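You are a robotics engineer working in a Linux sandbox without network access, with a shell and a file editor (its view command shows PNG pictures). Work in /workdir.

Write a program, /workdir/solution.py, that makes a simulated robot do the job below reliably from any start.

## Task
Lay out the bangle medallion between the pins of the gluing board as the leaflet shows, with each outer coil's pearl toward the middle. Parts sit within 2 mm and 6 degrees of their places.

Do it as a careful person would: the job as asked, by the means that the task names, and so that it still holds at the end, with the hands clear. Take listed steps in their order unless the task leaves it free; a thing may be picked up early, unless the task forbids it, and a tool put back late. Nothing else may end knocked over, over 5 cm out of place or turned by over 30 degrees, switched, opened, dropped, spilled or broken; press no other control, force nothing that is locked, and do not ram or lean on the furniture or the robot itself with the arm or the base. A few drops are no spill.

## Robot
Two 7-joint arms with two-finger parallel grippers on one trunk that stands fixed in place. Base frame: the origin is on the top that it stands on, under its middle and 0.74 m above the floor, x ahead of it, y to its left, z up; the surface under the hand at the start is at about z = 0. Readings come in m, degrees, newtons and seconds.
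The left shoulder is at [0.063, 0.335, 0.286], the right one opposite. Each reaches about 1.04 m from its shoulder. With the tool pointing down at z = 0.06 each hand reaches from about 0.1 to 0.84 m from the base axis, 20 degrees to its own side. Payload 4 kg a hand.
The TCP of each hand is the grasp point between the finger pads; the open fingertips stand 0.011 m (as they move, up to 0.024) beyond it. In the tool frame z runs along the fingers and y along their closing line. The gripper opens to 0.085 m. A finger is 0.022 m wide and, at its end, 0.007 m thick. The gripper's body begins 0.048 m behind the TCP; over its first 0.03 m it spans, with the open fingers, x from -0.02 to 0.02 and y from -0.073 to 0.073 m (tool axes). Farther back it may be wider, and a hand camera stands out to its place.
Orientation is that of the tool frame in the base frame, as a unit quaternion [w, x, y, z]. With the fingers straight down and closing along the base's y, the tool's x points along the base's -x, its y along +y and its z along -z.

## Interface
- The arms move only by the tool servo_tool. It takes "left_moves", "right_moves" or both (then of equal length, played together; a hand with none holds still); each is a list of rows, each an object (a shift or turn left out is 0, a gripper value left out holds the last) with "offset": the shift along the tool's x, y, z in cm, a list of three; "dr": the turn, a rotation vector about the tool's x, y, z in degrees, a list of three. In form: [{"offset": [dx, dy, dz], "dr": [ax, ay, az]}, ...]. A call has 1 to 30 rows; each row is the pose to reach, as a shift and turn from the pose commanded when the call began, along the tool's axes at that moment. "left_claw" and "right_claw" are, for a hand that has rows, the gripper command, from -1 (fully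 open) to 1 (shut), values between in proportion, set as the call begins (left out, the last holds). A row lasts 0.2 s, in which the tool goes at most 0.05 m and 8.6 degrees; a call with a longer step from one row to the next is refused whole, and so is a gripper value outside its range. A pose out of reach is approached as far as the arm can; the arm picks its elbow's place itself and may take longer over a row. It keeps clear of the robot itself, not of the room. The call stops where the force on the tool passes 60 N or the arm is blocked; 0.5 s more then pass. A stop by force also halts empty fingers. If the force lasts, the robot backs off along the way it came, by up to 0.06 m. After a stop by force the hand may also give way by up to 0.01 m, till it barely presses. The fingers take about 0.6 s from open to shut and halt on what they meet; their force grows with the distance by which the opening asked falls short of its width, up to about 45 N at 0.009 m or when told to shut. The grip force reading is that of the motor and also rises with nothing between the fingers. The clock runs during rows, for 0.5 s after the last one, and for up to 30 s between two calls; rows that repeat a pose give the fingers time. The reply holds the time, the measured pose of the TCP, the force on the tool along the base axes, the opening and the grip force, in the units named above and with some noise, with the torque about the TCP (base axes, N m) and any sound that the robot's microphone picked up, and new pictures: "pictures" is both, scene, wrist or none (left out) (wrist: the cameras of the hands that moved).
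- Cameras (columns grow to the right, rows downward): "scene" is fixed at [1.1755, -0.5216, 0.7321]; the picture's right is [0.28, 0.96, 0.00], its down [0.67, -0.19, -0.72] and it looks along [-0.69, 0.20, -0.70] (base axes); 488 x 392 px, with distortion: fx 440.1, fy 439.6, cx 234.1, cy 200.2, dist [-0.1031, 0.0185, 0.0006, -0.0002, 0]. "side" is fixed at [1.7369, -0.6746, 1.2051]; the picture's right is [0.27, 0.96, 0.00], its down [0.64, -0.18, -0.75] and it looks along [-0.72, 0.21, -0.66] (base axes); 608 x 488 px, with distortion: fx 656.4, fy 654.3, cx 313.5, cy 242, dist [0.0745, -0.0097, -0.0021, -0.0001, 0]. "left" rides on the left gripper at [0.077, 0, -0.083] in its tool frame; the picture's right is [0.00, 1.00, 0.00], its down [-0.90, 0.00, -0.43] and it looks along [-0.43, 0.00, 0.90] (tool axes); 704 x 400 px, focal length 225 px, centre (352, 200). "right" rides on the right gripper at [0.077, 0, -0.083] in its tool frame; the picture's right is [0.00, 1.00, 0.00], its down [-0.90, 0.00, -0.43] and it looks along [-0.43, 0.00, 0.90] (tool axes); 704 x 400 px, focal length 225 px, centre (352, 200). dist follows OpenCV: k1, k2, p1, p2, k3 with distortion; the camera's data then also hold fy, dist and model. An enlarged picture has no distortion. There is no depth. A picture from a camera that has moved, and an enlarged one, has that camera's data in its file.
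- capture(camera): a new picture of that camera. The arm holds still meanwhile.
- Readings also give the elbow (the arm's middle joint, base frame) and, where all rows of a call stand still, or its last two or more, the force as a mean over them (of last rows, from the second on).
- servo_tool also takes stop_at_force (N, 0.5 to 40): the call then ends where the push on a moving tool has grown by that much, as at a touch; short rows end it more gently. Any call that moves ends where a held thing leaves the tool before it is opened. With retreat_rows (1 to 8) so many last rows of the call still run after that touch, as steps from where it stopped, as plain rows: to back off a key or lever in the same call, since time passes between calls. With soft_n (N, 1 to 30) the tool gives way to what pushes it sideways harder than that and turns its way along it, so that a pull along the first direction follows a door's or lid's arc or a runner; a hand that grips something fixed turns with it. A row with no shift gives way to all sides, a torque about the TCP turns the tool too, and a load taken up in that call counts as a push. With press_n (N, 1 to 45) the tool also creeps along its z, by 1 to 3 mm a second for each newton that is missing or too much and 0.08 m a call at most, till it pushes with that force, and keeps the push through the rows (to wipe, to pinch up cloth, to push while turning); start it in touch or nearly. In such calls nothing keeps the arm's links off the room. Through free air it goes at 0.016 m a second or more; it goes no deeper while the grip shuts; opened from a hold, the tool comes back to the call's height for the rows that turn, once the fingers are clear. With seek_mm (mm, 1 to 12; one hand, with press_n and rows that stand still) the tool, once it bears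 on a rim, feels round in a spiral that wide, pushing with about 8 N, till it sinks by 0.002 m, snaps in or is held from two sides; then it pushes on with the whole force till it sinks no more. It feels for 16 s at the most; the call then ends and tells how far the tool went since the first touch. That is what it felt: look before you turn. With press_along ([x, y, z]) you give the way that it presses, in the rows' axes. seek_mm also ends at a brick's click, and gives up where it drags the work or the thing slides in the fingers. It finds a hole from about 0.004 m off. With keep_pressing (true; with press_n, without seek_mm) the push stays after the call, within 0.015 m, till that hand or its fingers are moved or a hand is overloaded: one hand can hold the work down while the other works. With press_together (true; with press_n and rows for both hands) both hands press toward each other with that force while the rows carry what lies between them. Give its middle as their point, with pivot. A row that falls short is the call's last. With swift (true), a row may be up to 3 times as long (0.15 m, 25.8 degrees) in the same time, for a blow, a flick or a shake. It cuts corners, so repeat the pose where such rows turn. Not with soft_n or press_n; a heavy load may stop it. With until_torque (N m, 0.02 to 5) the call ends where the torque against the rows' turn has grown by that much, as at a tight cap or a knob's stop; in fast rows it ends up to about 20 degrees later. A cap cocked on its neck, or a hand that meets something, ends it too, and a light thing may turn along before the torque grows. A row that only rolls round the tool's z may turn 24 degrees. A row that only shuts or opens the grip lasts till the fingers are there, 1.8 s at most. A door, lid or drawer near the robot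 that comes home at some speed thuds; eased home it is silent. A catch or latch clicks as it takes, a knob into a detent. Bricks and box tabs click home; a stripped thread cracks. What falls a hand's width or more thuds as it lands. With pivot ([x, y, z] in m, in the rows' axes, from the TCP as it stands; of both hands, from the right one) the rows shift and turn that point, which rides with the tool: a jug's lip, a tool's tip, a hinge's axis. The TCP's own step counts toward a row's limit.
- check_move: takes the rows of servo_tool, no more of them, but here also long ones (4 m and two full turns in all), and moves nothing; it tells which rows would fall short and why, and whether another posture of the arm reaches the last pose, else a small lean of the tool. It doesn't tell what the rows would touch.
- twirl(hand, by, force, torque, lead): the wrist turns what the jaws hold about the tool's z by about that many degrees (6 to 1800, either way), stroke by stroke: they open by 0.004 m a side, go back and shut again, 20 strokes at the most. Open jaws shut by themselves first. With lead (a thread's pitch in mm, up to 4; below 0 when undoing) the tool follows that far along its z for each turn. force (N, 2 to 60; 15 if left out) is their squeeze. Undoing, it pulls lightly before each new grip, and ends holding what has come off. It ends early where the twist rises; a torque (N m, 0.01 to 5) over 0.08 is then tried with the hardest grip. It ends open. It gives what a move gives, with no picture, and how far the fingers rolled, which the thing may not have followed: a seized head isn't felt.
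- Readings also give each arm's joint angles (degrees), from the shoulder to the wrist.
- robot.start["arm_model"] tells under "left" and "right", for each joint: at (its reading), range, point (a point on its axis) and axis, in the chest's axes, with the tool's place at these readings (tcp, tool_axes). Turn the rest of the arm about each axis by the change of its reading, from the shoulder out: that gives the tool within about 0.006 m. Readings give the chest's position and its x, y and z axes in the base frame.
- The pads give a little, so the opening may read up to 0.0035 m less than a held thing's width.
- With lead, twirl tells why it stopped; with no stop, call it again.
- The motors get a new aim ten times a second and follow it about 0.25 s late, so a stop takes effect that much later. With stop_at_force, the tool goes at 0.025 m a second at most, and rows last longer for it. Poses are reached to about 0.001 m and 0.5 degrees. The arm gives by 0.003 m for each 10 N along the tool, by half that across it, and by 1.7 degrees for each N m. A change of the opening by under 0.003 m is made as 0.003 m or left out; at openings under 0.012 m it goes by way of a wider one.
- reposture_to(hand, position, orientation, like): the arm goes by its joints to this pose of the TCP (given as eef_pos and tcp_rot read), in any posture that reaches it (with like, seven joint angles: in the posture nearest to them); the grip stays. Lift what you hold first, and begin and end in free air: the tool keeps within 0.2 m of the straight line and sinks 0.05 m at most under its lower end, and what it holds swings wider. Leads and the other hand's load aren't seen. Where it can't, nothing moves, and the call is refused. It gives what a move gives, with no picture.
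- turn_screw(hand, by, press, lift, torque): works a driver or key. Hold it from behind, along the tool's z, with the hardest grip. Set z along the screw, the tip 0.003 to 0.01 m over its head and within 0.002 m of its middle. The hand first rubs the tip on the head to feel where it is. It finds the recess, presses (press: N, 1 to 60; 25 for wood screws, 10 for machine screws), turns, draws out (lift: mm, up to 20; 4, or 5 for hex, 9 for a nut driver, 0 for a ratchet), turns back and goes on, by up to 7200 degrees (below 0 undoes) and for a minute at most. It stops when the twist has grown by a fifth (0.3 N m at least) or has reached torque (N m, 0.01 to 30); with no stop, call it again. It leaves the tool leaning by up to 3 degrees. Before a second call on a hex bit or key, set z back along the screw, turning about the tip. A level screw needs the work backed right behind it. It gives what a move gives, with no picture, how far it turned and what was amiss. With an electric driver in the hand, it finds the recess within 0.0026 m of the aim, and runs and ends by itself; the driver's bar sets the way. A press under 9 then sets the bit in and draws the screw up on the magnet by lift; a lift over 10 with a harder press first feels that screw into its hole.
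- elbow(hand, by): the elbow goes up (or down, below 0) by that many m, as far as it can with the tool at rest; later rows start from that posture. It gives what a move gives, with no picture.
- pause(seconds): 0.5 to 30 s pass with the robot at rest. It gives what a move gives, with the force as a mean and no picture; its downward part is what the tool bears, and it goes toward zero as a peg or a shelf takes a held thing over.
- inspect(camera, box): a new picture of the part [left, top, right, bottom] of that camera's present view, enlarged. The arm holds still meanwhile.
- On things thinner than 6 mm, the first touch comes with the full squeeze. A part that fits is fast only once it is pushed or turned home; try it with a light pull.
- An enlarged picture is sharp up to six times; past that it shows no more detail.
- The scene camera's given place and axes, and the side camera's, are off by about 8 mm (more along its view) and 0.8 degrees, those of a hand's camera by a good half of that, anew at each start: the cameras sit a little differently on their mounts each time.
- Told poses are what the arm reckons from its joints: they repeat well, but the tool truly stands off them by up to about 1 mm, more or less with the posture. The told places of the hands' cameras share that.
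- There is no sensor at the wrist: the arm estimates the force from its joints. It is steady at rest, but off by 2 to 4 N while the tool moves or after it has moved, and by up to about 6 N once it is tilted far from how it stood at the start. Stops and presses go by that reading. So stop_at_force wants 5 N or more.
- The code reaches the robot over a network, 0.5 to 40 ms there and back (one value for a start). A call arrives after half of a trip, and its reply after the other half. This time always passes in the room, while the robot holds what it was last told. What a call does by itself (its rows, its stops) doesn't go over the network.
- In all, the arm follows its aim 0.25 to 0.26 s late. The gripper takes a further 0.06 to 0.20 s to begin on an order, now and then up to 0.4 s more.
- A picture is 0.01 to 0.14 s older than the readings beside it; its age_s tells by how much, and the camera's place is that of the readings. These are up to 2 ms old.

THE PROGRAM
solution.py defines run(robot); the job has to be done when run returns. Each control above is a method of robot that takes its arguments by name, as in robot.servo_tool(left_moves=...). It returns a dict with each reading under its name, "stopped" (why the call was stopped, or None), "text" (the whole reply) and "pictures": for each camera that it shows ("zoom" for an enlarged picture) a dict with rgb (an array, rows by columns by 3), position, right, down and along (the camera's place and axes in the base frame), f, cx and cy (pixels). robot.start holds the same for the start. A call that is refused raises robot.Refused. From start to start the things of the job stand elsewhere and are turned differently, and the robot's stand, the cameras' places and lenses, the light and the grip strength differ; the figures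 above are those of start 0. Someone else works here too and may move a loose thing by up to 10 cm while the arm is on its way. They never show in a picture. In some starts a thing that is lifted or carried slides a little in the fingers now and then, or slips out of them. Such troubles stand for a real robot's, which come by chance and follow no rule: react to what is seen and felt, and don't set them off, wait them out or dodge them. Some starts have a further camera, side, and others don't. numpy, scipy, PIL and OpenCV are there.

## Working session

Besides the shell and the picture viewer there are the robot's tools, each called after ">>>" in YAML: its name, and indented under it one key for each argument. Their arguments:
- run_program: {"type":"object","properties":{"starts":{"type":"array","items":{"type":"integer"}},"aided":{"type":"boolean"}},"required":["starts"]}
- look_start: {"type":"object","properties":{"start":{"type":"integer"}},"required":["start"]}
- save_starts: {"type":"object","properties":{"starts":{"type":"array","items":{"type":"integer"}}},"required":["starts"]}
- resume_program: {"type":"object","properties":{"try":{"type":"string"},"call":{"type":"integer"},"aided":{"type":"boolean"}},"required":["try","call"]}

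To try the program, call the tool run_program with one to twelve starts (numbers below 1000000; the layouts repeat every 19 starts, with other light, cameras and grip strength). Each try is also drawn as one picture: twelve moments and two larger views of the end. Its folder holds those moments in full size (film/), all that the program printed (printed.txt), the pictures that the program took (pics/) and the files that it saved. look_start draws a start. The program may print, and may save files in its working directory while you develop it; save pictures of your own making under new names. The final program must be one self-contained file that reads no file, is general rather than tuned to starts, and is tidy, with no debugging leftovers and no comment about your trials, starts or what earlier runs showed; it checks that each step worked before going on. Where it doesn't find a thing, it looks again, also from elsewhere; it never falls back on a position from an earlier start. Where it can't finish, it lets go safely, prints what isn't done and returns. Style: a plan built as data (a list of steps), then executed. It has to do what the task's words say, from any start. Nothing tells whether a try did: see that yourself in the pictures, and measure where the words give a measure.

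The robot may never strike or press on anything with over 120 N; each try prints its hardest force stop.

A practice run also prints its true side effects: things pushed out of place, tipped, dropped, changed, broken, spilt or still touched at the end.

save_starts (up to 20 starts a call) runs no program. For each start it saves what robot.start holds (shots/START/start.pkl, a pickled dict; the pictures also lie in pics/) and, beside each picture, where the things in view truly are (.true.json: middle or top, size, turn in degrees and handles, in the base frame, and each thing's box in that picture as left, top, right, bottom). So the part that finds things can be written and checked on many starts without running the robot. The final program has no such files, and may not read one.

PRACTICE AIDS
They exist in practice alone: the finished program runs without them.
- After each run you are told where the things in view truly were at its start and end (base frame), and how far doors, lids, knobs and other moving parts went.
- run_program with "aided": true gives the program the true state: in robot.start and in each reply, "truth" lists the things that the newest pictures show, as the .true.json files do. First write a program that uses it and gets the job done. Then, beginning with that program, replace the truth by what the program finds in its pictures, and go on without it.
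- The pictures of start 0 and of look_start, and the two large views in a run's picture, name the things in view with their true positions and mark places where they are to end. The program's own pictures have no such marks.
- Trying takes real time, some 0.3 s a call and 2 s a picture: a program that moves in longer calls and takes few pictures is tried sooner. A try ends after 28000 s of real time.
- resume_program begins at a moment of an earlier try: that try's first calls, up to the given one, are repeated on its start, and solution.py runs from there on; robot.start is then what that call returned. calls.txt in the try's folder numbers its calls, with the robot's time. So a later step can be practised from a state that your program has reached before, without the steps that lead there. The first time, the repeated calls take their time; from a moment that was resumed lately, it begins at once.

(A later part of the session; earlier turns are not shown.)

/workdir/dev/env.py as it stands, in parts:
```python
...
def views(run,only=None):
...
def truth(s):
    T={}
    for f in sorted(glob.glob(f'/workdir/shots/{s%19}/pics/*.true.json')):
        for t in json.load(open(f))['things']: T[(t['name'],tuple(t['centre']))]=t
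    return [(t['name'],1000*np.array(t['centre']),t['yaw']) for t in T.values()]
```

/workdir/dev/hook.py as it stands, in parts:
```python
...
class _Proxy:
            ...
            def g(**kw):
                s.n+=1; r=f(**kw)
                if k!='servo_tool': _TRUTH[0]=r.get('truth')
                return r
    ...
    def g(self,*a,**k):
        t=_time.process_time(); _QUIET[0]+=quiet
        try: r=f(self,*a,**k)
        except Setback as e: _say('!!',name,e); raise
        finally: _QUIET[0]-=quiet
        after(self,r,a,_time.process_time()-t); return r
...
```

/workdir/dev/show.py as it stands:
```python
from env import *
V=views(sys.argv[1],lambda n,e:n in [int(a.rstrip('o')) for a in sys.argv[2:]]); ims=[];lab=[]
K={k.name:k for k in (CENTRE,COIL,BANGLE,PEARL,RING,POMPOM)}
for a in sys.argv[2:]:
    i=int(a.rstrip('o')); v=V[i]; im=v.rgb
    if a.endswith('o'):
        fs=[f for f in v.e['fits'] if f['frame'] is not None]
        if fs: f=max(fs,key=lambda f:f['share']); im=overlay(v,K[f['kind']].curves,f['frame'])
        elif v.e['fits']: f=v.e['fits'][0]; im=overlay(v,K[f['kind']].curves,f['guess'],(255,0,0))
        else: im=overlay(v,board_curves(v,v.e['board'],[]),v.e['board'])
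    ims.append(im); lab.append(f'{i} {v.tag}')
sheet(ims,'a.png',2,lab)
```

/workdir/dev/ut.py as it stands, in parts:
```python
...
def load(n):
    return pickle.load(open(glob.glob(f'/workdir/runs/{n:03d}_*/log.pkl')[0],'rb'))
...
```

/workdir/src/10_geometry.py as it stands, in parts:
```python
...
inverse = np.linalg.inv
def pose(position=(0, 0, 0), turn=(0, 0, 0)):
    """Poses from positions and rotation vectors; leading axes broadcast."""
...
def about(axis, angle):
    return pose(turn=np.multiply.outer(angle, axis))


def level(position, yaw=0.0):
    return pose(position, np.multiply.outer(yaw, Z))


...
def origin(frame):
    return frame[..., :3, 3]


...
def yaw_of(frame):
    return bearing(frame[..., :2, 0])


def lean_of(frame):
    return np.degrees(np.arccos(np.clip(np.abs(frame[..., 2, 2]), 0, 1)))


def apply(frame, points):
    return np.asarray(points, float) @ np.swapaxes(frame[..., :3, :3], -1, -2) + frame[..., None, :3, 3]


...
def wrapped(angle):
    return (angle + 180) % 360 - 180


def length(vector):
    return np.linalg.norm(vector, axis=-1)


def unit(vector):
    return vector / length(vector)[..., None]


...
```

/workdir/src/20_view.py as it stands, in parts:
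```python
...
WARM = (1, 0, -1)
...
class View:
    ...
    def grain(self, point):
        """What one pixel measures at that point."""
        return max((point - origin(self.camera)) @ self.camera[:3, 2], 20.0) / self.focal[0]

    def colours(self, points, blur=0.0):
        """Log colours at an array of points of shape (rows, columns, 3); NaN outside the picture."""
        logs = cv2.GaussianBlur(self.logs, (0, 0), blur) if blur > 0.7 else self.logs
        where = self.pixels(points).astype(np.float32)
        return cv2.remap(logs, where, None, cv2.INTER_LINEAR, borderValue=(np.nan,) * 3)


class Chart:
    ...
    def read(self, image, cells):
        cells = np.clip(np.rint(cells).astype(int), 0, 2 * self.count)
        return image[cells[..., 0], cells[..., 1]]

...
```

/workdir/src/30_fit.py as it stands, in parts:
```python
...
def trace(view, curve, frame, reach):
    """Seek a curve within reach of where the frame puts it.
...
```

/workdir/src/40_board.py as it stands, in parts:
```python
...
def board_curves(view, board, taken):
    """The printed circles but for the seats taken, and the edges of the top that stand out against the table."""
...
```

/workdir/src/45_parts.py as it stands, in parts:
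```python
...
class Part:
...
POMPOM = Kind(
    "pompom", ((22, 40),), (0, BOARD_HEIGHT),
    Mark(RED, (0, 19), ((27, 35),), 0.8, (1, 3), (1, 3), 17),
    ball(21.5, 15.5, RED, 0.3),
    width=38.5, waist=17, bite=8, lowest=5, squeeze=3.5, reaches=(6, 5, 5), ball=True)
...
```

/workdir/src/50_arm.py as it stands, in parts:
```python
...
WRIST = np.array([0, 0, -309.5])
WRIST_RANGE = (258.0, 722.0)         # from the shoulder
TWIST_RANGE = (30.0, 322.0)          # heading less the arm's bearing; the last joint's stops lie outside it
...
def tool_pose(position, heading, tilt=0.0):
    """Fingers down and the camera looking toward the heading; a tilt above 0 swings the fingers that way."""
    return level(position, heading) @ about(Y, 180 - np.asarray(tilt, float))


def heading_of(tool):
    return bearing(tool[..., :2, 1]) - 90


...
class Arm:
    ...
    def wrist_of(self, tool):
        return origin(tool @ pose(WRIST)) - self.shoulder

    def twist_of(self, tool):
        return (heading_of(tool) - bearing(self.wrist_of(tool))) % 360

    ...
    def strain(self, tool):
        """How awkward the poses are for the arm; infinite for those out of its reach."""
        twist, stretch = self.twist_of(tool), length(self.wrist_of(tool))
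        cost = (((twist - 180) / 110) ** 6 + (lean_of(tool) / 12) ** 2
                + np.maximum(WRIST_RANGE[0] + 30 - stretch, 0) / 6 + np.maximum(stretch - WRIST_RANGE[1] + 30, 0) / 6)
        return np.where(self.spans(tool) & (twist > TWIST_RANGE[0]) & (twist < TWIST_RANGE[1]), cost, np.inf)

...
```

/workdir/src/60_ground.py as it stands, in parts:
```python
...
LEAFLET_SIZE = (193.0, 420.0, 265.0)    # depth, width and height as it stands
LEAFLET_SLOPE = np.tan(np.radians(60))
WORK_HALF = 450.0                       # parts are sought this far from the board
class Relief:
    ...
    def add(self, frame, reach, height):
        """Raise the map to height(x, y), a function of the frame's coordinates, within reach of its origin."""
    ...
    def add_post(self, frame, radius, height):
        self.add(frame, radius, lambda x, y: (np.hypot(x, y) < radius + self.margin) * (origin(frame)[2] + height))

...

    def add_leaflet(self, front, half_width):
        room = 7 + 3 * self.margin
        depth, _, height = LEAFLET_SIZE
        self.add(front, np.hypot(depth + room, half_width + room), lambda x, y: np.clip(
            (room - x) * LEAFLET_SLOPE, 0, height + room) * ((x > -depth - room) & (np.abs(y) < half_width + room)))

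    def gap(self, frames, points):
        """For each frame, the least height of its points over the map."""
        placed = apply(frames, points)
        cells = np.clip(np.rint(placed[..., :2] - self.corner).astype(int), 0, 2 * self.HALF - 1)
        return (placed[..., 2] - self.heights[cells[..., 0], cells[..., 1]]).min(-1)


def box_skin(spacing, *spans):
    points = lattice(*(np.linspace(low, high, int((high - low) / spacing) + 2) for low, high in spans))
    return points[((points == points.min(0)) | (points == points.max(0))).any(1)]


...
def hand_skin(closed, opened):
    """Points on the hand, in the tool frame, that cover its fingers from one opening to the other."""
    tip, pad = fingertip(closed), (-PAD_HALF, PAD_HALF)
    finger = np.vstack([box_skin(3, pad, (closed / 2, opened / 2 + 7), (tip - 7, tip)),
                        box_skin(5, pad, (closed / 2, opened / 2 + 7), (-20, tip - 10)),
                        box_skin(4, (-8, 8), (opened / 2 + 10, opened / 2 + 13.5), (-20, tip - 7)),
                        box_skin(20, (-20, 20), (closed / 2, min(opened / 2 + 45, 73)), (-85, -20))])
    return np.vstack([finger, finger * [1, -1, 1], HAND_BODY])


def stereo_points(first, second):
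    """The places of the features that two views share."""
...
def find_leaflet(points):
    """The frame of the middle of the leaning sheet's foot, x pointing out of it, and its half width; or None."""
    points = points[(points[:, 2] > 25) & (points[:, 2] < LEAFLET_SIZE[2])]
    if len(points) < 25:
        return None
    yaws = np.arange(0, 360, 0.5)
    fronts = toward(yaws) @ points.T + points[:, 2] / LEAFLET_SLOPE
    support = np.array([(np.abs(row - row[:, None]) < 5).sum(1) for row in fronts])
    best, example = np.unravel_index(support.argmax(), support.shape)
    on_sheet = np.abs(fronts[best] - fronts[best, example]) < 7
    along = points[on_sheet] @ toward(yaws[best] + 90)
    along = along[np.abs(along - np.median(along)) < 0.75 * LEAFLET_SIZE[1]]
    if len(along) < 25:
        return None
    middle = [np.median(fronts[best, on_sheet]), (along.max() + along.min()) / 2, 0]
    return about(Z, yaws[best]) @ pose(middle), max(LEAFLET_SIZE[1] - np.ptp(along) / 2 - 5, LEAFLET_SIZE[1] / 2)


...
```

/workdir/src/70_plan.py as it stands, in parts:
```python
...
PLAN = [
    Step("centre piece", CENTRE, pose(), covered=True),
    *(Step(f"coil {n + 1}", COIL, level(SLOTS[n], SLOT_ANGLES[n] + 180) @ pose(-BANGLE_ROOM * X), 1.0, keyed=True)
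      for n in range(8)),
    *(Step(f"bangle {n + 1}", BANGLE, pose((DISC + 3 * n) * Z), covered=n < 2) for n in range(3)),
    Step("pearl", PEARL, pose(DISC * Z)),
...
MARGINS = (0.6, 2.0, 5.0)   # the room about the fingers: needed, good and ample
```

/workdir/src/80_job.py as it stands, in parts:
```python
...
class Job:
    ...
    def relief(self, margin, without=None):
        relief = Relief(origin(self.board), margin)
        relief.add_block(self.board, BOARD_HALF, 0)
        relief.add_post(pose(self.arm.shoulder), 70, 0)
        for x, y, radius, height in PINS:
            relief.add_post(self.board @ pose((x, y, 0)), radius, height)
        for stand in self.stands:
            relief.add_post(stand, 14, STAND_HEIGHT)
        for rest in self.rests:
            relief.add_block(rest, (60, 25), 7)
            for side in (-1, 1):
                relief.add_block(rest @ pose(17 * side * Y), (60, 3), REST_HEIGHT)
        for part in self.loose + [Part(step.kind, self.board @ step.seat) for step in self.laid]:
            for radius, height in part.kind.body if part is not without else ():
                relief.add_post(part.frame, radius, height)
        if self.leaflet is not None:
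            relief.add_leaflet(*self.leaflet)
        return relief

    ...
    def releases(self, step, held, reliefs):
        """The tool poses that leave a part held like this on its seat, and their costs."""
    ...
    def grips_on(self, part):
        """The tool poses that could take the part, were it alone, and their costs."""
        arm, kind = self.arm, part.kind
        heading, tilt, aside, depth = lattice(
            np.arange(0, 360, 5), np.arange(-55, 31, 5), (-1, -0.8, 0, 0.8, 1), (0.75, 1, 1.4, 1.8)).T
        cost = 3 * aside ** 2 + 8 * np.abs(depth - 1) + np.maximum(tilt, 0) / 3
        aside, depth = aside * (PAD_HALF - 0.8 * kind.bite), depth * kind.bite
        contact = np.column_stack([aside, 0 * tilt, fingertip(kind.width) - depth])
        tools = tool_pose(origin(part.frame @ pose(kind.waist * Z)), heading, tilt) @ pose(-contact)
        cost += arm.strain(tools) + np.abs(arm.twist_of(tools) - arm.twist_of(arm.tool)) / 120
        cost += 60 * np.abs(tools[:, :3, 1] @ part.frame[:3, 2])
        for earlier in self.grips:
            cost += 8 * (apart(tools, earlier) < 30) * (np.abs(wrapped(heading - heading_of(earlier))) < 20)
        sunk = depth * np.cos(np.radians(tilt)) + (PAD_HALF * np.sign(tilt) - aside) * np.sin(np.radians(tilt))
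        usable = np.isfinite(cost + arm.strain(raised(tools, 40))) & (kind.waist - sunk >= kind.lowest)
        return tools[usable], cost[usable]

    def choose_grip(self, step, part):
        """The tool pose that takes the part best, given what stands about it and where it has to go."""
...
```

View /workdir/dev/a.png

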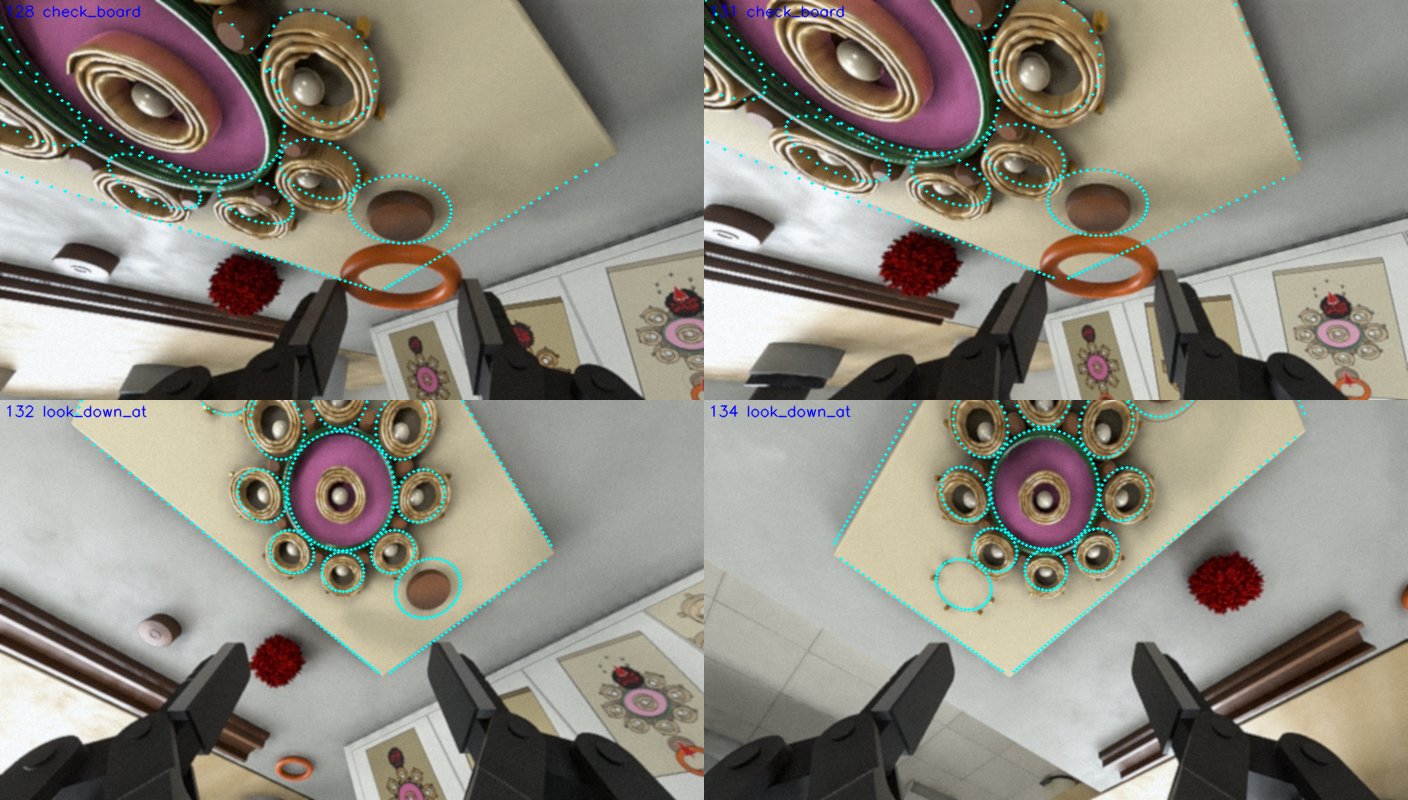

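```bash
cd /workdir/dev && cat > t30.py <<'EOF'
from env import *
V=views('015_start9',lambda n,e:n in (128,131,132,134))
for i in (128,131,132,134):
    v=V[i]; b=v.e['board']; taken=[s.seat for s in PLAN[:13]]
    out=[]
    for c in board_curves(v,b,taken):
        t,n=trace(v,c,b,1.5); out.append('%s %d/%d'%('e' if c.side else 'c',len(t),n))
    print(i,out,'grain %.2f'%v.grain(origin(b)))
    for c in board_curves(v,b,taken):
        if c.side:
            P=apply(b,c.points); T=c.tangents@b[:3,:3].T; o=unit(np.cross(T,origin(v.camera)-P))
            col=v.colours(P[:,None]+np.arange(-4,4.1,0.5)[:,None]*o[:,None])
            if np.isfinite(col).any(): print('   ',np.nanmedian(col@WARM,0).round(2))
EOF
python t30.py 2>&1 | grep -v Warn
```

```text
128 ['c 12/52', 'c 0/0', 'e 8/37', 'e 0/0', 'e 3/43'] grain 0.30
    [0.3  0.3  0.3  0.3  0.29 0.27 0.25 0.21 0.15 0.12 0.1  0.1  0.1  0.1  0.1  0.1  0.1 ]
    [0.26 0.26 0.25 0.25 0.24 0.24 0.22 0.18 0.15 0.11 0.09 0.08 0.08 0.08 0.08 0.08 0.08]
131 ['c 8/52', 'c 0/0', 'e 4/37', 'e 16/17', 'e 0/0', 'e 1/40'] grain 0.28
    [0.3  0.3  0.29 0.29 0.28 0.26 0.23 0.19 0.15 0.12 0.1  0.1  0.1  0.1  0.1  0.1  0.1 ]
    [0.29 0.29 0.29 0.29 0.29 0.29 0.29 0.3  0.29 0.19 0.13 0.12 0.12 0.12 0.12 0.12 0.12]
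    [0.27 0.26 0.25 0.24 0.24 0.21 0.17 0.13 0.11 0.09 0.08 0.08 0.08 0.08 0.08 0.09 0.08]
132 ['c 5/52', 'c 6/11', 'e 22/37', 'e 27/28', 'e 2/3', 'e 2/62'] grain 0.62
    [0.29 0.28 0.28 0.27 0.25 0.24 0.21 0.18 0.14 0.12 0.1  0.1  0.09 0.09 0.09 0.09 0.09]
    [0.29 0.29 0.29 0.29 0.28 0.28 0.27 0.25 0.21 0.16 0.12 0.11 0.11 0.11 0.11 0.11 0.11]
    [0.25 0.25 0.25 0.25 0.25 0.25 0.25 0.23 0.18 0.12 0.08 0.08 0.07 0.07 0.08 0.08 0.08]
    [0.27 0.27 0.26 0.25 0.24 0.22 0.19 0.16 0.14 0.11 0.1  0.09 0.09 0.09 0.09 0.09 0.09]
134 ['c 7/13', 'c 11/43', 'e 2/2', 'e 27/27', 'e 20/37', 'e 7/62'] grain 0.62
    [0.29 0.29 0.28 0.26 0.19 0.12 0.09 0.08 0.08 0.08 0.09 0.09 0.09 0.09 0.08 0.08 0.08]
    [0.27 0.27 0.26 0.23 0.19 0.13 0.1  0.09 0.09 0.09 0.09 0.09 0.09 0.09 0.09 0.09 0.09]
    [0.27 0.27 0.27 0.27 0.27 0.26 0.24 0.22 0.2  0.16 0.13 0.11 0.09 0.08 0.08 0.08 0.08]
    [0.27 0.27 0.27 0.27 0.27 0.26 0.25 0.23 0.21 0.19 0.16 0.14 0.11 0.1  0.09 0.08 0.08]
```

```bash
cd /workdir/dev && cat > t31.py <<'EOF'
from env import *
class R: pass
r=R(); r.start=pickle.load(open('/workdir/shots/0/start.pkl','rb'))
j=Job(r); j.arm=Arm(r,'right'); j.board=level([496.7,-451,18],-135); j.laid=PLAN[:-1]
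j.leaflet=(level([390,-566,0],44),221)
print(j.arm.shoulder)
p=Part(POMPOM,level([155.5,-417,0])); j.loose=[p]
tools,cost=j.grips_on(p); print(len(tools))
skin=hand_skin(38.5,51.5)
rel=j.relief(0.6,p); g=rel.gap(tools,skin); print((g>0.5).sum())
for i in np.argsort(cost)[:10]:
    T=tools[i]; print(origin(T).round(),'h %.0f tw %.0f lean %.0f wr %.0f'%(heading_of(T),j.arm.twist_of(T),lean_of(T),length(j.arm.wrist_of(T))),'cost %.1f gap %.1f'%(cost[i],g[i]), 'rel',j.releases(PLAN[-1],inverse(T)@p.frame,(rel,rel))[1].min())
for tilt in range(-55,31,5):
    hs=np.arange(0,360,5); T=tool_pose([155.5,-417,25],hs,tilt); ok=np.isfinite(j.arm.strain(T)); g=rel.gap(T,skin)
    print(tilt,hs[ok],hs[ok&(g>0.5)])
EOF
python t31.py
```

```text
[  58.1 -335.2  285.9]
176
0
[ 160. -421.   31.] h -220 tw 180 lean 25 wr 266 cost 17.6 gap -187.8 rel 4.43627777810776
[ 160. -421.   31.] h -225 tw 178 lean 25 wr 265 cost 17.6 gap -194.1 rel 4.436277777778149
[ 161. -421.   31.] h -215 tw 182 lean 25 wr 265 cost 17.7 gap -197.7 rel 4.436277777778482
[ 160. -422.   31.] h -230 tw 175 lean 25 wr 265 cost 17.7 gap -185.5 rel 4.436277777778482
[ 161. -420.   31.] h -210 tw 185 lean 25 wr 265 cost 17.8 gap -190.2 rel 4.436277777778144
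[ 159. -422.   31.] h -235 tw 173 lean 25 wr 263 cost 17.9 gap -178.1 rel 4.436277778107751
[ 161. -420.   31.] h -205 tw 187 lean 25 wr 263 cost 18.1 gap -183.5 rel 4.43627777810776
[ 159. -422.   31.] h -240 tw 170 lean 25 wr 262 cost 18.2 gap -173.2 rel 4.436277777778149
[ 161. -419.   31.] h -200 tw 190 lean 25 wr 262 cost 18.4 gap -177.2 rel 4.436277777778499
[ 158. -423.   31.] h -245 tw 168 lean 25 wr 259 cost 18.6 gap -176.5 rel 4.436277777778482
-55 [] []
-50 [] []
-45 [] []
-40 [] []
-35 [] []
-30 [] []
-25 [] []
-20 [] []
-15 [] []
-10 [] []
-5 [] []
0 [] []
5 [] []
10 [] []
15 [] []
20 [] []
25 [135 140 145] []
30 [ 95 100 105 110 115 120 125 130 135 140 145 150 155 160 165 170 175 180 185] []
```

```bash
cd /workdir && sed -i 's/np.arange(-55, 31, 5), (-1, -0.8/np.arange(-55, 46, 5), (-1, -0.8/' src/80_job.py && cd dev && cat > t31.py <<'EOF'
from env import *
class R: pass
r=R(); r.start=pickle.load(open('/workdir/shots/0/start.pkl','rb'))
print(r.start['arm_model']['right']['range'])
j=Job(r); j.arm=Arm(r,'right'); j.board=level([496.7,-451,18],-135); j.laid=PLAN[:-1]
j.leaflet=(level([390,-566,0],44),221)
p=Part(POMPOM,level([155.5,-417,0])); j.loose=[p]
skin=hand_skin(38.5,51.5)
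rel=j.relief(0.6,p)
for tilt in range(30,51,5):
    hs=np.arange(0,360,5); T=tool_pose([155.5,-417,25],hs,tilt); ok=np.isfinite(j.arm.strain(T)); g=rel.gap(T,skin)
    print(tilt,hs[ok],hs[ok&(g>0.5)])
T=j.choose_grip(PLAN[-1],p); print(origin(T).round(),'h %.0f tw %.0f lean %.0f wr %.0f'%(heading_of(T),j.arm.twist_of(T),lean_of(T),length(j.arm.wrist_of(T))))
print([j.relief(m,p).gap(T,skin) for m in MARGINS])
EOF
python t31.py
```

```text
[[-175.0, 175.0], [-126.0, 126.0], [-175.0, 175.0], [2.0, 145.0], [-175.0, 175.0], [-117.0, 117.0], [-175.0, 175.0]]
30 [ 95 100 105 110 115 120 125 130 135 140 145 150 155 160 165 170 175 180 185] []
35 [ 75  80  85  90  95 100 105 110 115 120 125 130 135 140 145 150 155 160 165 170 175 180 185 190 195 200 205] []
40 [ 65  70  75  80  85  90  95 100 105 110 115 120 125 130 135 140 145 150 155 160 165 170 175 180 185 190 195 200 205 210 215] []
45 [ 55  60  65  70  75  80  85  90  95 100 105 110 115 120 125 130 135 140 145 150 155 160 165 170 175 180 185 190 195 200 205 210 215 220 225] []
50 [ 45  50  55  60  65  70  75  80  85  90  95 100 105 110 115 120 125 130 135 140 145 150 155 160 165 170 175 180 185 190 195 200 205 210 215 220 225 230 235] []Traceback (most recent call last):
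  File "/workdir/dev/t31.py", line 13, in <module>
    T=j.choose_grip(PLAN[-1],p); print(origin(T).round(),'h %.0f tw %.0f lean %.0f wr %.0f'%(heading_of(T),j.arm.twist_of(T),lean_of(T),length(j.arm.wrist_of(T))))
  File "/workdir/src/80_job.py", line 237, in choose_grip
    raise Setback("the fingers can't get at it")
env.Setback: the fingers can't get at it
```

View /workdir/runs/015_start0/film.png

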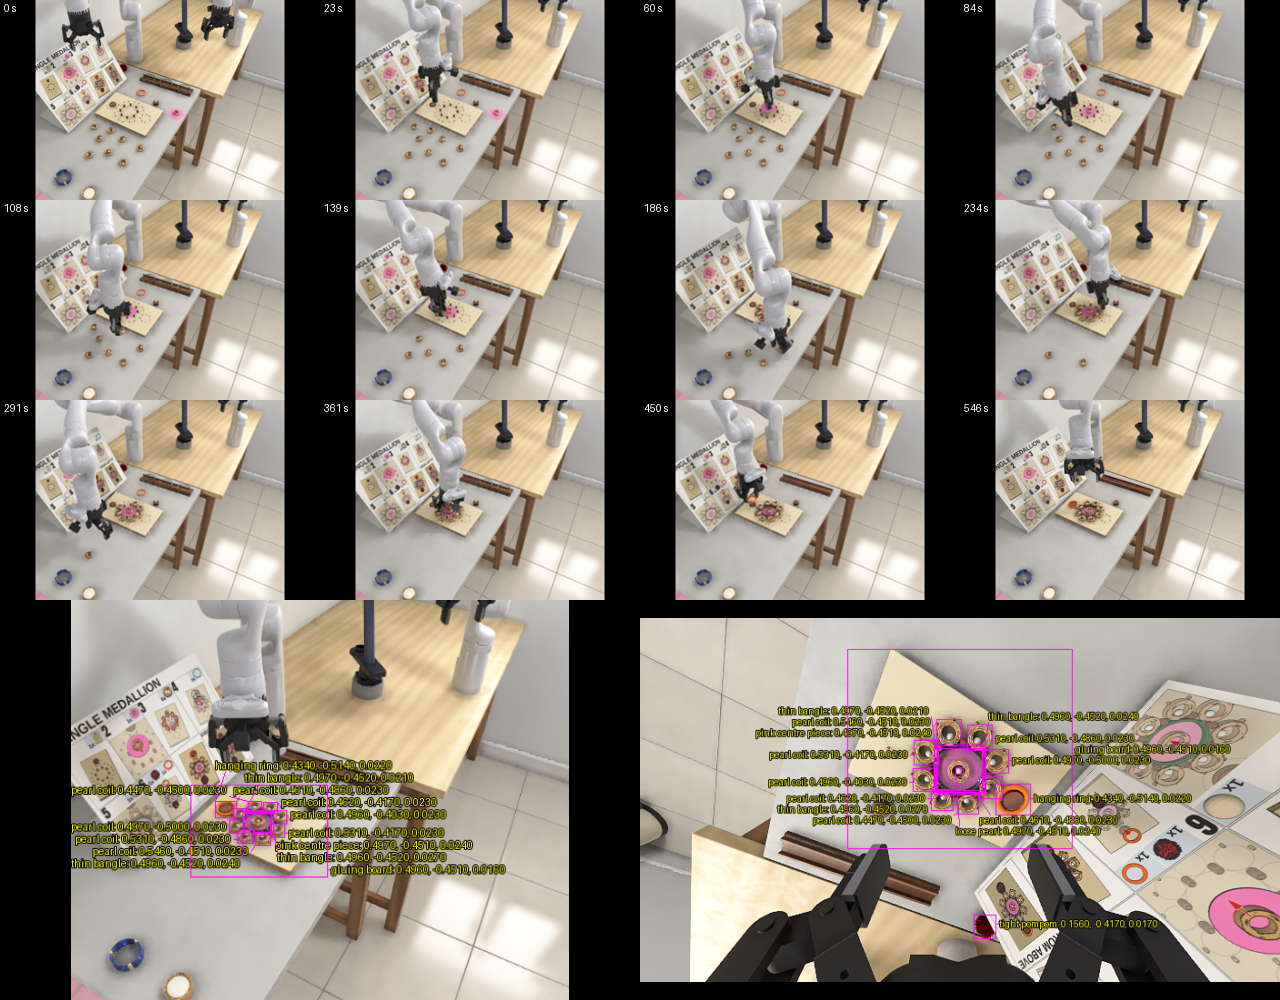

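```bash
cd /workdir && python - <<'EOF'
import re
p='src/60_ground.py'; s=open(p).read()
old="""                        box_skin(20, (-20, 20), (closed / 2, min(opened / 2 + 45, 73)), (-85, -20))])"""
new="""                        box_skin(14, (-14, 14), (closed / 2, opened / 2 + 24), (-40, -20)),
                        box_skin(20, (-20, 20), (closed / 2, opened / 2 + 33), (-60, -40)),
                        box_skin(20, (-20, 20), (0, min(opened / 2 + 43, 73)), (-100, -60))])"""
assert old in s; open(p,'w').write(s.replace(old,new))
p='src/80_job.py'; s=open(p).read()
s=s.replace("relief.add_post(pose(self.arm.shoulder), 70, 0)","relief.add_post(pose(self.arm.shoulder), 55, 0)"); open(p,'w').write(s)
EOF
cd dev; python t31.py; python show.py 015_start0 131 133
```

```text
[[-175.0, 175.0], [-126.0, 126.0], [-175.0, 175.0], [2.0, 145.0], [-175.0, 175.0], [-117.0, 117.0], [-175.0, 175.0]]
30 [ 95 100 105 110 115 120 125 130 135 140 145 150 155 160 165 170 175 180 185] []
35 [ 75  80  85  90  95 100 105 110 115 120 125 130 135 140 145 150 155 160 165 170 175 180 185 190 195 200 205] []
40 [ 65  70  75  80  85  90  95 100 105 110 115 120 125 130 135 140 145 150 155 160 165 170 175 180 185 190 195 200 205 210 215] []
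45 [ 55  60  65  70  75  80  85  90  95 100 105 110 115 120 125 130 135 140 145 150 155 160 165 170 175 180 185 190 195 200 205 210 215 220 225] []
50 [ 45  50  55  60  65  70  75  80  85  90  95 100 105 110 115 120 125 130 135 140 145 150 155 160 165 170 175 180 185 190 195 200 205 210 215 220 225 230 235] []Traceback (most recent call last):
  File "/workdir/dev/t31.py", line 13, in <module>
    T=j.choose_grip(PLAN[-1],p); print(origin(T).round(),'h %.0f tw %.0f lean %.0f wr %.0f'%(heading_of(T),j.arm.twist_of(T),lean_of(T),length(j.arm.wrist_of(T))))
  File "/workdir/src/80_job.py", line 237, in choose_grip
    raise Setback("the fingers can't get at it")
env.Setback: the fingers can't get at it
```

View /workdir/start0/pics/000_right.png

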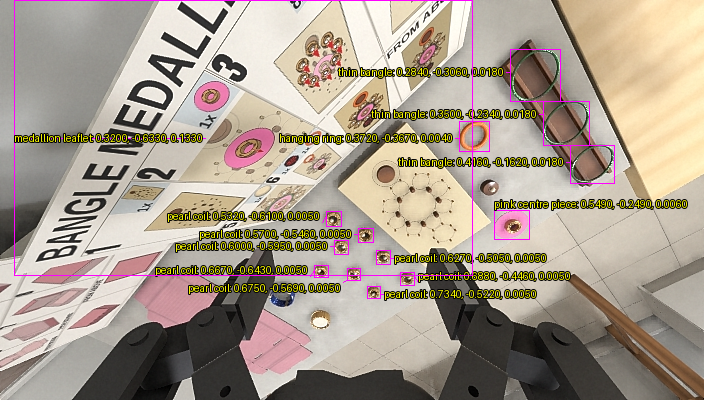

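```bash
cd /workdir/dev; cat >> t31.py <<'EOF'
EOF
sed -i '/^T=j.choose/,$d' t31.py; cat >> t31.py <<'EOF'
for tilt in (35,40,45):
  for h in range(190,230,10):
    T=tool_pose([155.5,-417,25],h,tilt); P=apply(T,skin); c=np.rint(P[:,:2]-rel.corner).astype(int); g=P[:,2]-rel.heights[c[:,0],c[:,1]]
    i=g.argmin(); L=apply(inverse(j.leaflet[0]),P[g<0.5])
    print(tilt,h,'gap %.0f'%g[i],skin[i].round(),P[i].round(),'n',len(L),'leaf-local', L.min(0).round() if len(L) else '', L.max(0).round() if len(L) else '')
EOF
python t31.py | tail -12; grep -o '"name": "medallion leaflet"[^}]*' ../shots/0/pics/000_scene.true.json | head -2
```

```text
35 190 gap -127 [-14.  50. -20.] [ 164. -466.   49.] n 90 leaf-local [-93. 176.  -0.] [-33. 300. 118.]
35 200 gap -114 [-14.  50. -20.] [ 173. -464.   49.] n 83 leaf-local [-85. 184.  -0.] [-33. 302. 107.]
35 210 gap -103 [ 8. 39. -6.] [ 184. -446.   25.] n 76 leaf-local [-77. 191.  -0.] [-28. 303. 100.]
35 220 gap -91 [ 8. 39. -6.] [ 188. -441.   25.] n 53 leaf-local [-72. 199.  -0.] [-23. 303.  86.]
40 190 gap -124 [-14.  50. -20.] [ 166. -466.   49.] n 94 leaf-local [-91. 173.   0.] [-30. 301. 114.]
40 200 gap -110 [-14.  50. -20.] [ 175. -463.   49.] n 86 leaf-local [-84. 182.   0.] [-30. 303. 104.]
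40 210 gap -104 [ 8. 39. -6.] [ 184. -446.   24.] n 80 leaf-local [-79. 190.   0.] [-25. 303.  94.]
40 220 gap -82 [-14.  50. -20.] [ 189. -454.   49.] n 54 leaf-local [-74. 199.   0.] [-21. 303.  84.]
45 190 gap -120 [-14.  50. -20.] [ 168. -465.   49.] n 84 leaf-local [-89. 171.  28.] [-28. 229. 110.]
45 200 gap -111 [ 8. 39. -9.] [ 180. -450.   26.] n 76 leaf-local [-82. 180.  26.] [-27. 230. 100.]
45 210 gap -105 [ 8. 39. -6.] [ 183. -446.   23.] n 70 leaf-local [-73. 190.  23.] [-23. 230.  91.]
45 220 gap -88 [ 5. 39. -9.] [ 188. -441.   28.] n 40 leaf-local [-64. 200.  28.] [-19. 230.  82.]
"name": "medallion leaflet", "centre": [0.32, -0.633, 0.133], "size": [0.42, 0.193, 0.265], "yaw": 134.0, "tilt": 0, "foot_top_z": [0.0, 0.265], "box": [-27, 52, 180, 262]
```

View /workdir/dev/a.png

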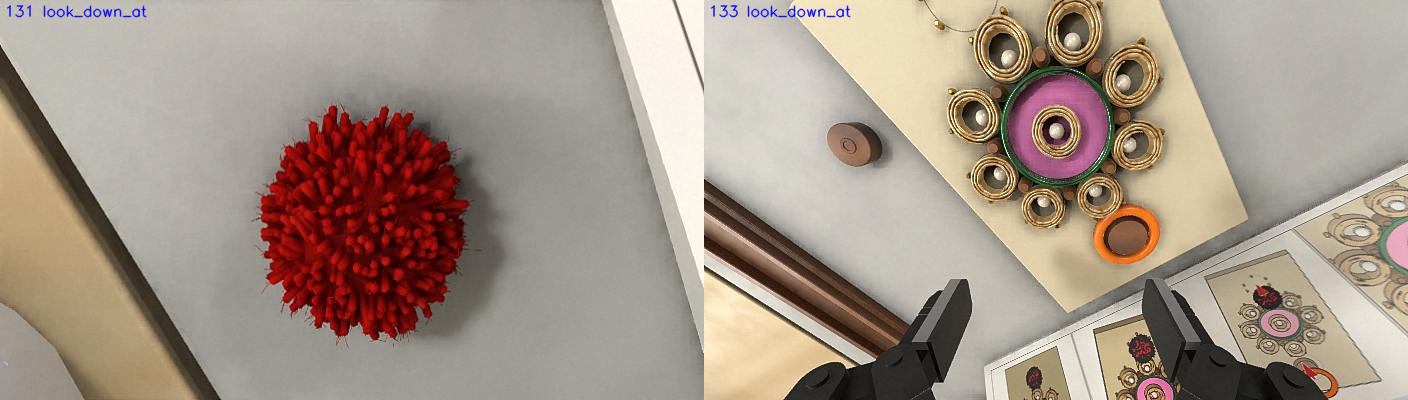

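```bash
cd /workdir/dev; cat > t32.py <<'EOF'
from env import *
import re
for run in sorted(glob.glob('/workdir/runs/01[0-9]_*')):
    s=int(run.split('start')[1])
    try: V=views(run.split('/')[-1],lambda n,e:e['tag']=='survey' and n<25)
    except Exception as e: continue
    V=[v for v in V if v is not None and v.e['centre'] is None][:4]
    if len(V)<4: continue
    pts=np.vstack([stereo_points(*V[:2]),stereo_points(*V[2:])]); b=origin(V[0].e['board'])
    pts=pts[length(pts[:,:2]-b[:2])<550]
    L=find_leaflet(pts); T=[t for t in truth(s) if 'leaflet' in t[0]]
    T=min(T,key=lambda t:length(t[1]-origin(L[0])))
    yaw=T[2]-90 if abs(wrapped(T[2]-90-yaw_of(L[0])))<90 else T[2]+90
    F=level([*T[1][:2],0],yaw)@pose(96.5*X); E=inverse(F)@L[0]
    loc=apply(inverse(F),pts); on=loc[(abs(loc[:,0]+loc[:,2]/LEAFLET_SLOPE)<7)&(loc[:,2]>25)&(abs(loc[:,1])<300)]
    print(run[-11:],origin(E).round(1),'%.1f'%yaw_of(E),round(L[1]),len(on),'span',on[:,1].min().round(),on[:,1].max().round())
EOF
python t32.py; grep -ho '"name": "medallion leaflet"[^}]*' ../shots/*/pics/000_scene.true.json | cut -c30-110
```

```text
/011_start1 [-1.   1.3  0. ] -0.0 214 111 span -200.0 202.0
/012_start1 [0.9 1.7 0. ] 0.5 215 120 span -198.0 201.0
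/013_start1 [3.8 3.  0. ] -0.0 217 107 span -195.0 201.0
/014_start1 [1.7 2.2 0. ] -0.0 217 124 span -196.0 201.0
"centre": [0.32, -0.633, 0.133], "size": [0.42, 0.193, 0.265], "yaw": 134.0, "til
"centre": [0.223, -0.666, 0.133], "size": [0.42, 0.193, 0.265], "yaw": 137.0, "ti
"centre": [0.244, -0.645, 0.133], "size": [0.42, 0.193, 0.265], "yaw": 121.0, "ti
"centre": [0.307, -0.685, 0.133], "size": [0.42, 0.193, 0.265], "yaw": 149.0, "ti
"centre": [0.319, -0.728, 0.133], "size": [0.42, 0.193, 0.265], "yaw": 137.0, "ti
"centre": [0.325, -0.711, 0.133], "size": [0.42, 0.193, 0.265], "yaw": 131.0, "ti
"centre": [0.229, -0.661, 0.133], "size": [0.42, 0.193, 0.265], "yaw": 137.0, "ti
"centre": [0.291, -0.598, 0.133], "size": [0.42, 0.193, 0.265], "yaw": 133.0, "ti
"centre": [0.27, -0.652, 0.133], "size": [0.42, 0.193, 0.265], "yaw": 135.0, "til
"centre": [0.248, -0.657, 0.133], "size": [0.42, 0.193, 0.265], "yaw": 139.0, "ti
"centre": [0.264, -0.672, 0.133], "size": [0.42, 0.193, 0.265], "yaw": 123.0, "ti
"centre": [0.278, -0.674, 0.133], "size": [0.42, 0.193, 0.265], "yaw": 128.0, "tiTraceback (most recent call last):
  File "/workdir/dev/t32.py", line 12, in <module>
    T=min(T,key=lambda t:length(t[1]-origin(L[0])))
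ValueError: min() iterable argument is empty
```

```bash
cd /workdir/dev; sed -i 's/^    T=min(T,key/    if not T: print(run[-11:],round(L[1])); continue\n    T=min(T,key/' t32.py; python t32.py | tail -6
```

```text
/014_start1 [1.7 2.2 0. ] -0.0 217 124 span -196.0 201.0
/014_start5 223
/015_start0 [ 0.7 -0.6  0. ] -0.0 221 90 span -195.0 194.0
/015_start6 [2.  2.8 0. ] 0.5 215 239 span -198.0 202.0
/015_start8 217
/015_start9 [1.1 0.7 0. ] 0.5 215 206 span -199.0 200.0
```

```bash
cd /workdir && python - <<'EOF'
p='src/60_ground.py'; s=open(p).read()
old=s[s.index("    def add_leaflet"):s.index("    def gap(")]
new='''    def add_leaflet(self, front, half_width):
        ahead, reach = 4 + 4 * self.margin, half_width + 4 * self.margin
        depth, _, height = LEAFLET_SIZE
        self.add(front, np.hypot(depth + ahead, reach), lambda x, y: np.clip(
            (ahead - x) * LEAFLET_SLOPE, 0, height + ahead) * ((x > -depth - ahead) & (np.abs(y) < reach)))

'''
s=s.replace(old,new)
old="    return about(Z, yaws[best]) @ pose(middle), max(LEAFLET_SIZE[1] - np.ptp(along) / 2 - 5, LEAFLET_SIZE[1] / 2)"
new="    return about(Z, yaws[best]) @ pose(middle), (LEAFLET_SIZE[1] + max(LEAFLET_PRINT - np.ptp(along), 0)) / 2"
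assert old in s; s=s.replace(old,new)
s=s.replace("LEAFLET_SLOPE =","LEAFLET_PRINT = 400.0                   # the width of what is printed on it\nLEAFLET_SLOPE =",1)
open(p,'w').write(s)
EOF
cd dev; cat > t31.py <<'EOF'
from env import *
class R: pass
r=R(); r.start=pickle.load(open('/workdir/shots/0/start.pkl','rb'))
j=Job(r); j.arm=Arm(r,'right'); j.board=level([496.7,-451,18],-135); j.laid=PLAN[:-1]
p=Part(POMPOM,level([155.5,-417,0])); j.loose=[p]
for half in (210,215.5,220):
  j.leaflet=(level([390,-566,0],44),half); rel=j.relief(0.6,p)
  for room in (13,6):
    skin=hand_skin(38.5,38.5+room); print('half',half,'room',room)
    for tilt in range(35,56,5):
        hs=np.arange(180,260,2.5); T=tool_pose([155.5,-417,17],hs,tilt)@pose([0,0,-14]); w=length(j.arm.wrist_of(T)); g=rel.gap(T,skin)
        print('  ',tilt,[(h,round(x)) for h,x in zip(hs[g>0.5].tolist(),w[g>0.5])][:3])
EOF
python t31.py
```

```text
half 210 room 13
   35 [(230.0, 225), (232.5, 220), (235.0, 216)]
   40 [(227.5, 249), (230.0, 245), (232.5, 240)]
   45 [(227.5, 269), (230.0, 265), (232.5, 260)]
   50 []
   55 []
half 210 room 6
   35 [(220.0, 242), (222.5, 238), (225.0, 234)]
   40 [(222.5, 258), (225.0, 254), (227.5, 249)]
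   45 [(222.5, 279), (225.0, 274), (227.5, 269)]
   50 []
   55 []
half 215.5 room 13
   35 [(240.0, 206)]
   40 [(237.5, 230), (240.0, 225), (242.5, 220)]
   45 [(232.5, 260), (235.0, 255), (237.5, 250)]
   50 []
   55 []
half 215.5 room 6
   35 [(235.0, 216), (237.5, 211), (240.0, 206)]
   40 [(232.5, 240), (235.0, 235), (237.5, 230)]
   45 [(232.5, 260), (235.0, 255), (237.5, 250)]
   50 []
   55 []
half 220 room 13
   35 [(240.0, 206)]
   40 [(237.5, 230), (240.0, 225), (242.5, 220)]
   45 [(232.5, 260), (235.0, 255), (237.5, 250)]
   50 []
   55 []
half 220 room 6
   35 [(242.5, 201), (245.0, 196), (247.5, 191)]
   40 [(237.5, 230), (240.0, 225), (242.5, 220)]
   45 [(235.0, 255), (237.5, 250), (240.0, 245)]
   50 []
   55 []
```

```bash
cd /workdir && python - <<'EOF'
p='src/60_ground.py'; s=open(p).read()
old=s[s.index("    def add_leaflet"):s.index("    def gap(")]
new='''    def add_leaflet(self, front, doubt):
        depth, width, height = LEAFLET_SIZE
        ahead, reach = 2 + 5 * self.margin, width / 2 + (3 + doubt / 2) * self.margin
        self.add(front, np.hypot(depth + ahead, reach), lambda x, y: np.clip(
            (ahead - x) * LEAFLET_SLOPE, 0, height + ahead) * ((x > -depth - ahead) & (np.abs(y) < reach)))

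'''
s=s.replace(old,new)
old="    return about(Z, yaws[best]) @ pose(middle), (LEAFLET_SIZE[1] + max(LEAFLET_PRINT - np.ptp(along), 0)) / 2"
new="    return about(Z, yaws[best]) @ pose(middle), max(LEAFLET_PRINT - np.ptp(along), 0) / 2"
assert old in s; s=s.replace(old,new)
s=s.replace("x pointing out of it, and its half width; or None.","x pointing out of it, and its doubt sideways; or None.")
open(p,'w').write(s)
p='src/50_arm.py'; s=open(p).read()
s=s.replace("WRIST_RANGE = (258.0, 722.0) ","WRIST_RANGE = (251.0, 722.0) ").replace("WRIST_RANGE[0] + 30 - stretch","WRIST_RANGE[0] + 37 - stretch")
open(p,'w').write(s)
EOF
cd dev; cat > t31.py <<'EOF'
from env import *
class R: pass
r=R(); r.start=pickle.load(open('/workdir/shots/0/start.pkl','rb'))
j=Job(r); j.arm=Arm(r,'right'); j.board=level([496.7,-451,18],-135); j.laid=PLAN[:-1]
p=Part(POMPOM,level([155.5,-417,0])); j.loose=[p]
j.rests=[level([284,-306,0],48),level([350,-234,0],48)]
for off,doubt in ((0,0),(0,6),(3,6),(5,10)):
  j.leaflet=(level([390,-566,0],44)@pose(off*Y),doubt); rel=j.relief(0.6,p)
  for room in (13,6):
    skin=hand_skin(38.5,38.5+room); tools,cost=j.grips_on(p); g=rel.gap(tools,skin)
    ok=np.flatnonzero(g>0.5); print(off,doubt,room,len(ok),[(round(heading_of(T)%360),round(lean_of(T)),round(length(j.arm.wrist_of(T)))) for T in tools[ok[np.argsort(cost[ok])][:3]]])
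EOF
python t31.py
```

```text
0 0 13 6 [(55, 45, 254), (225, 40, 255), (230, 45, 263)]
0 0 6 19 [(45, 40, 252), (45, 40, 251), (45, 40, 253)]
0 6 13 5 [(55, 45, 254), (230, 45, 263), (230, 45, 262)]
0 6 6 14 [(45, 40, 252), (45, 40, 251), (45, 40, 253)]
3 6 13 3 [(55, 45, 254), (230, 45, 264), (230, 45, 263)]
3 6 6 5 [(55, 45, 254), (230, 45, 263), (230, 45, 262)]
5 10 13 3 [(55, 45, 254), (230, 45, 264), (230, 45, 263)]
5 10 6 3 [(55, 45, 254), (230, 45, 264), (230, 45, 263)]
```

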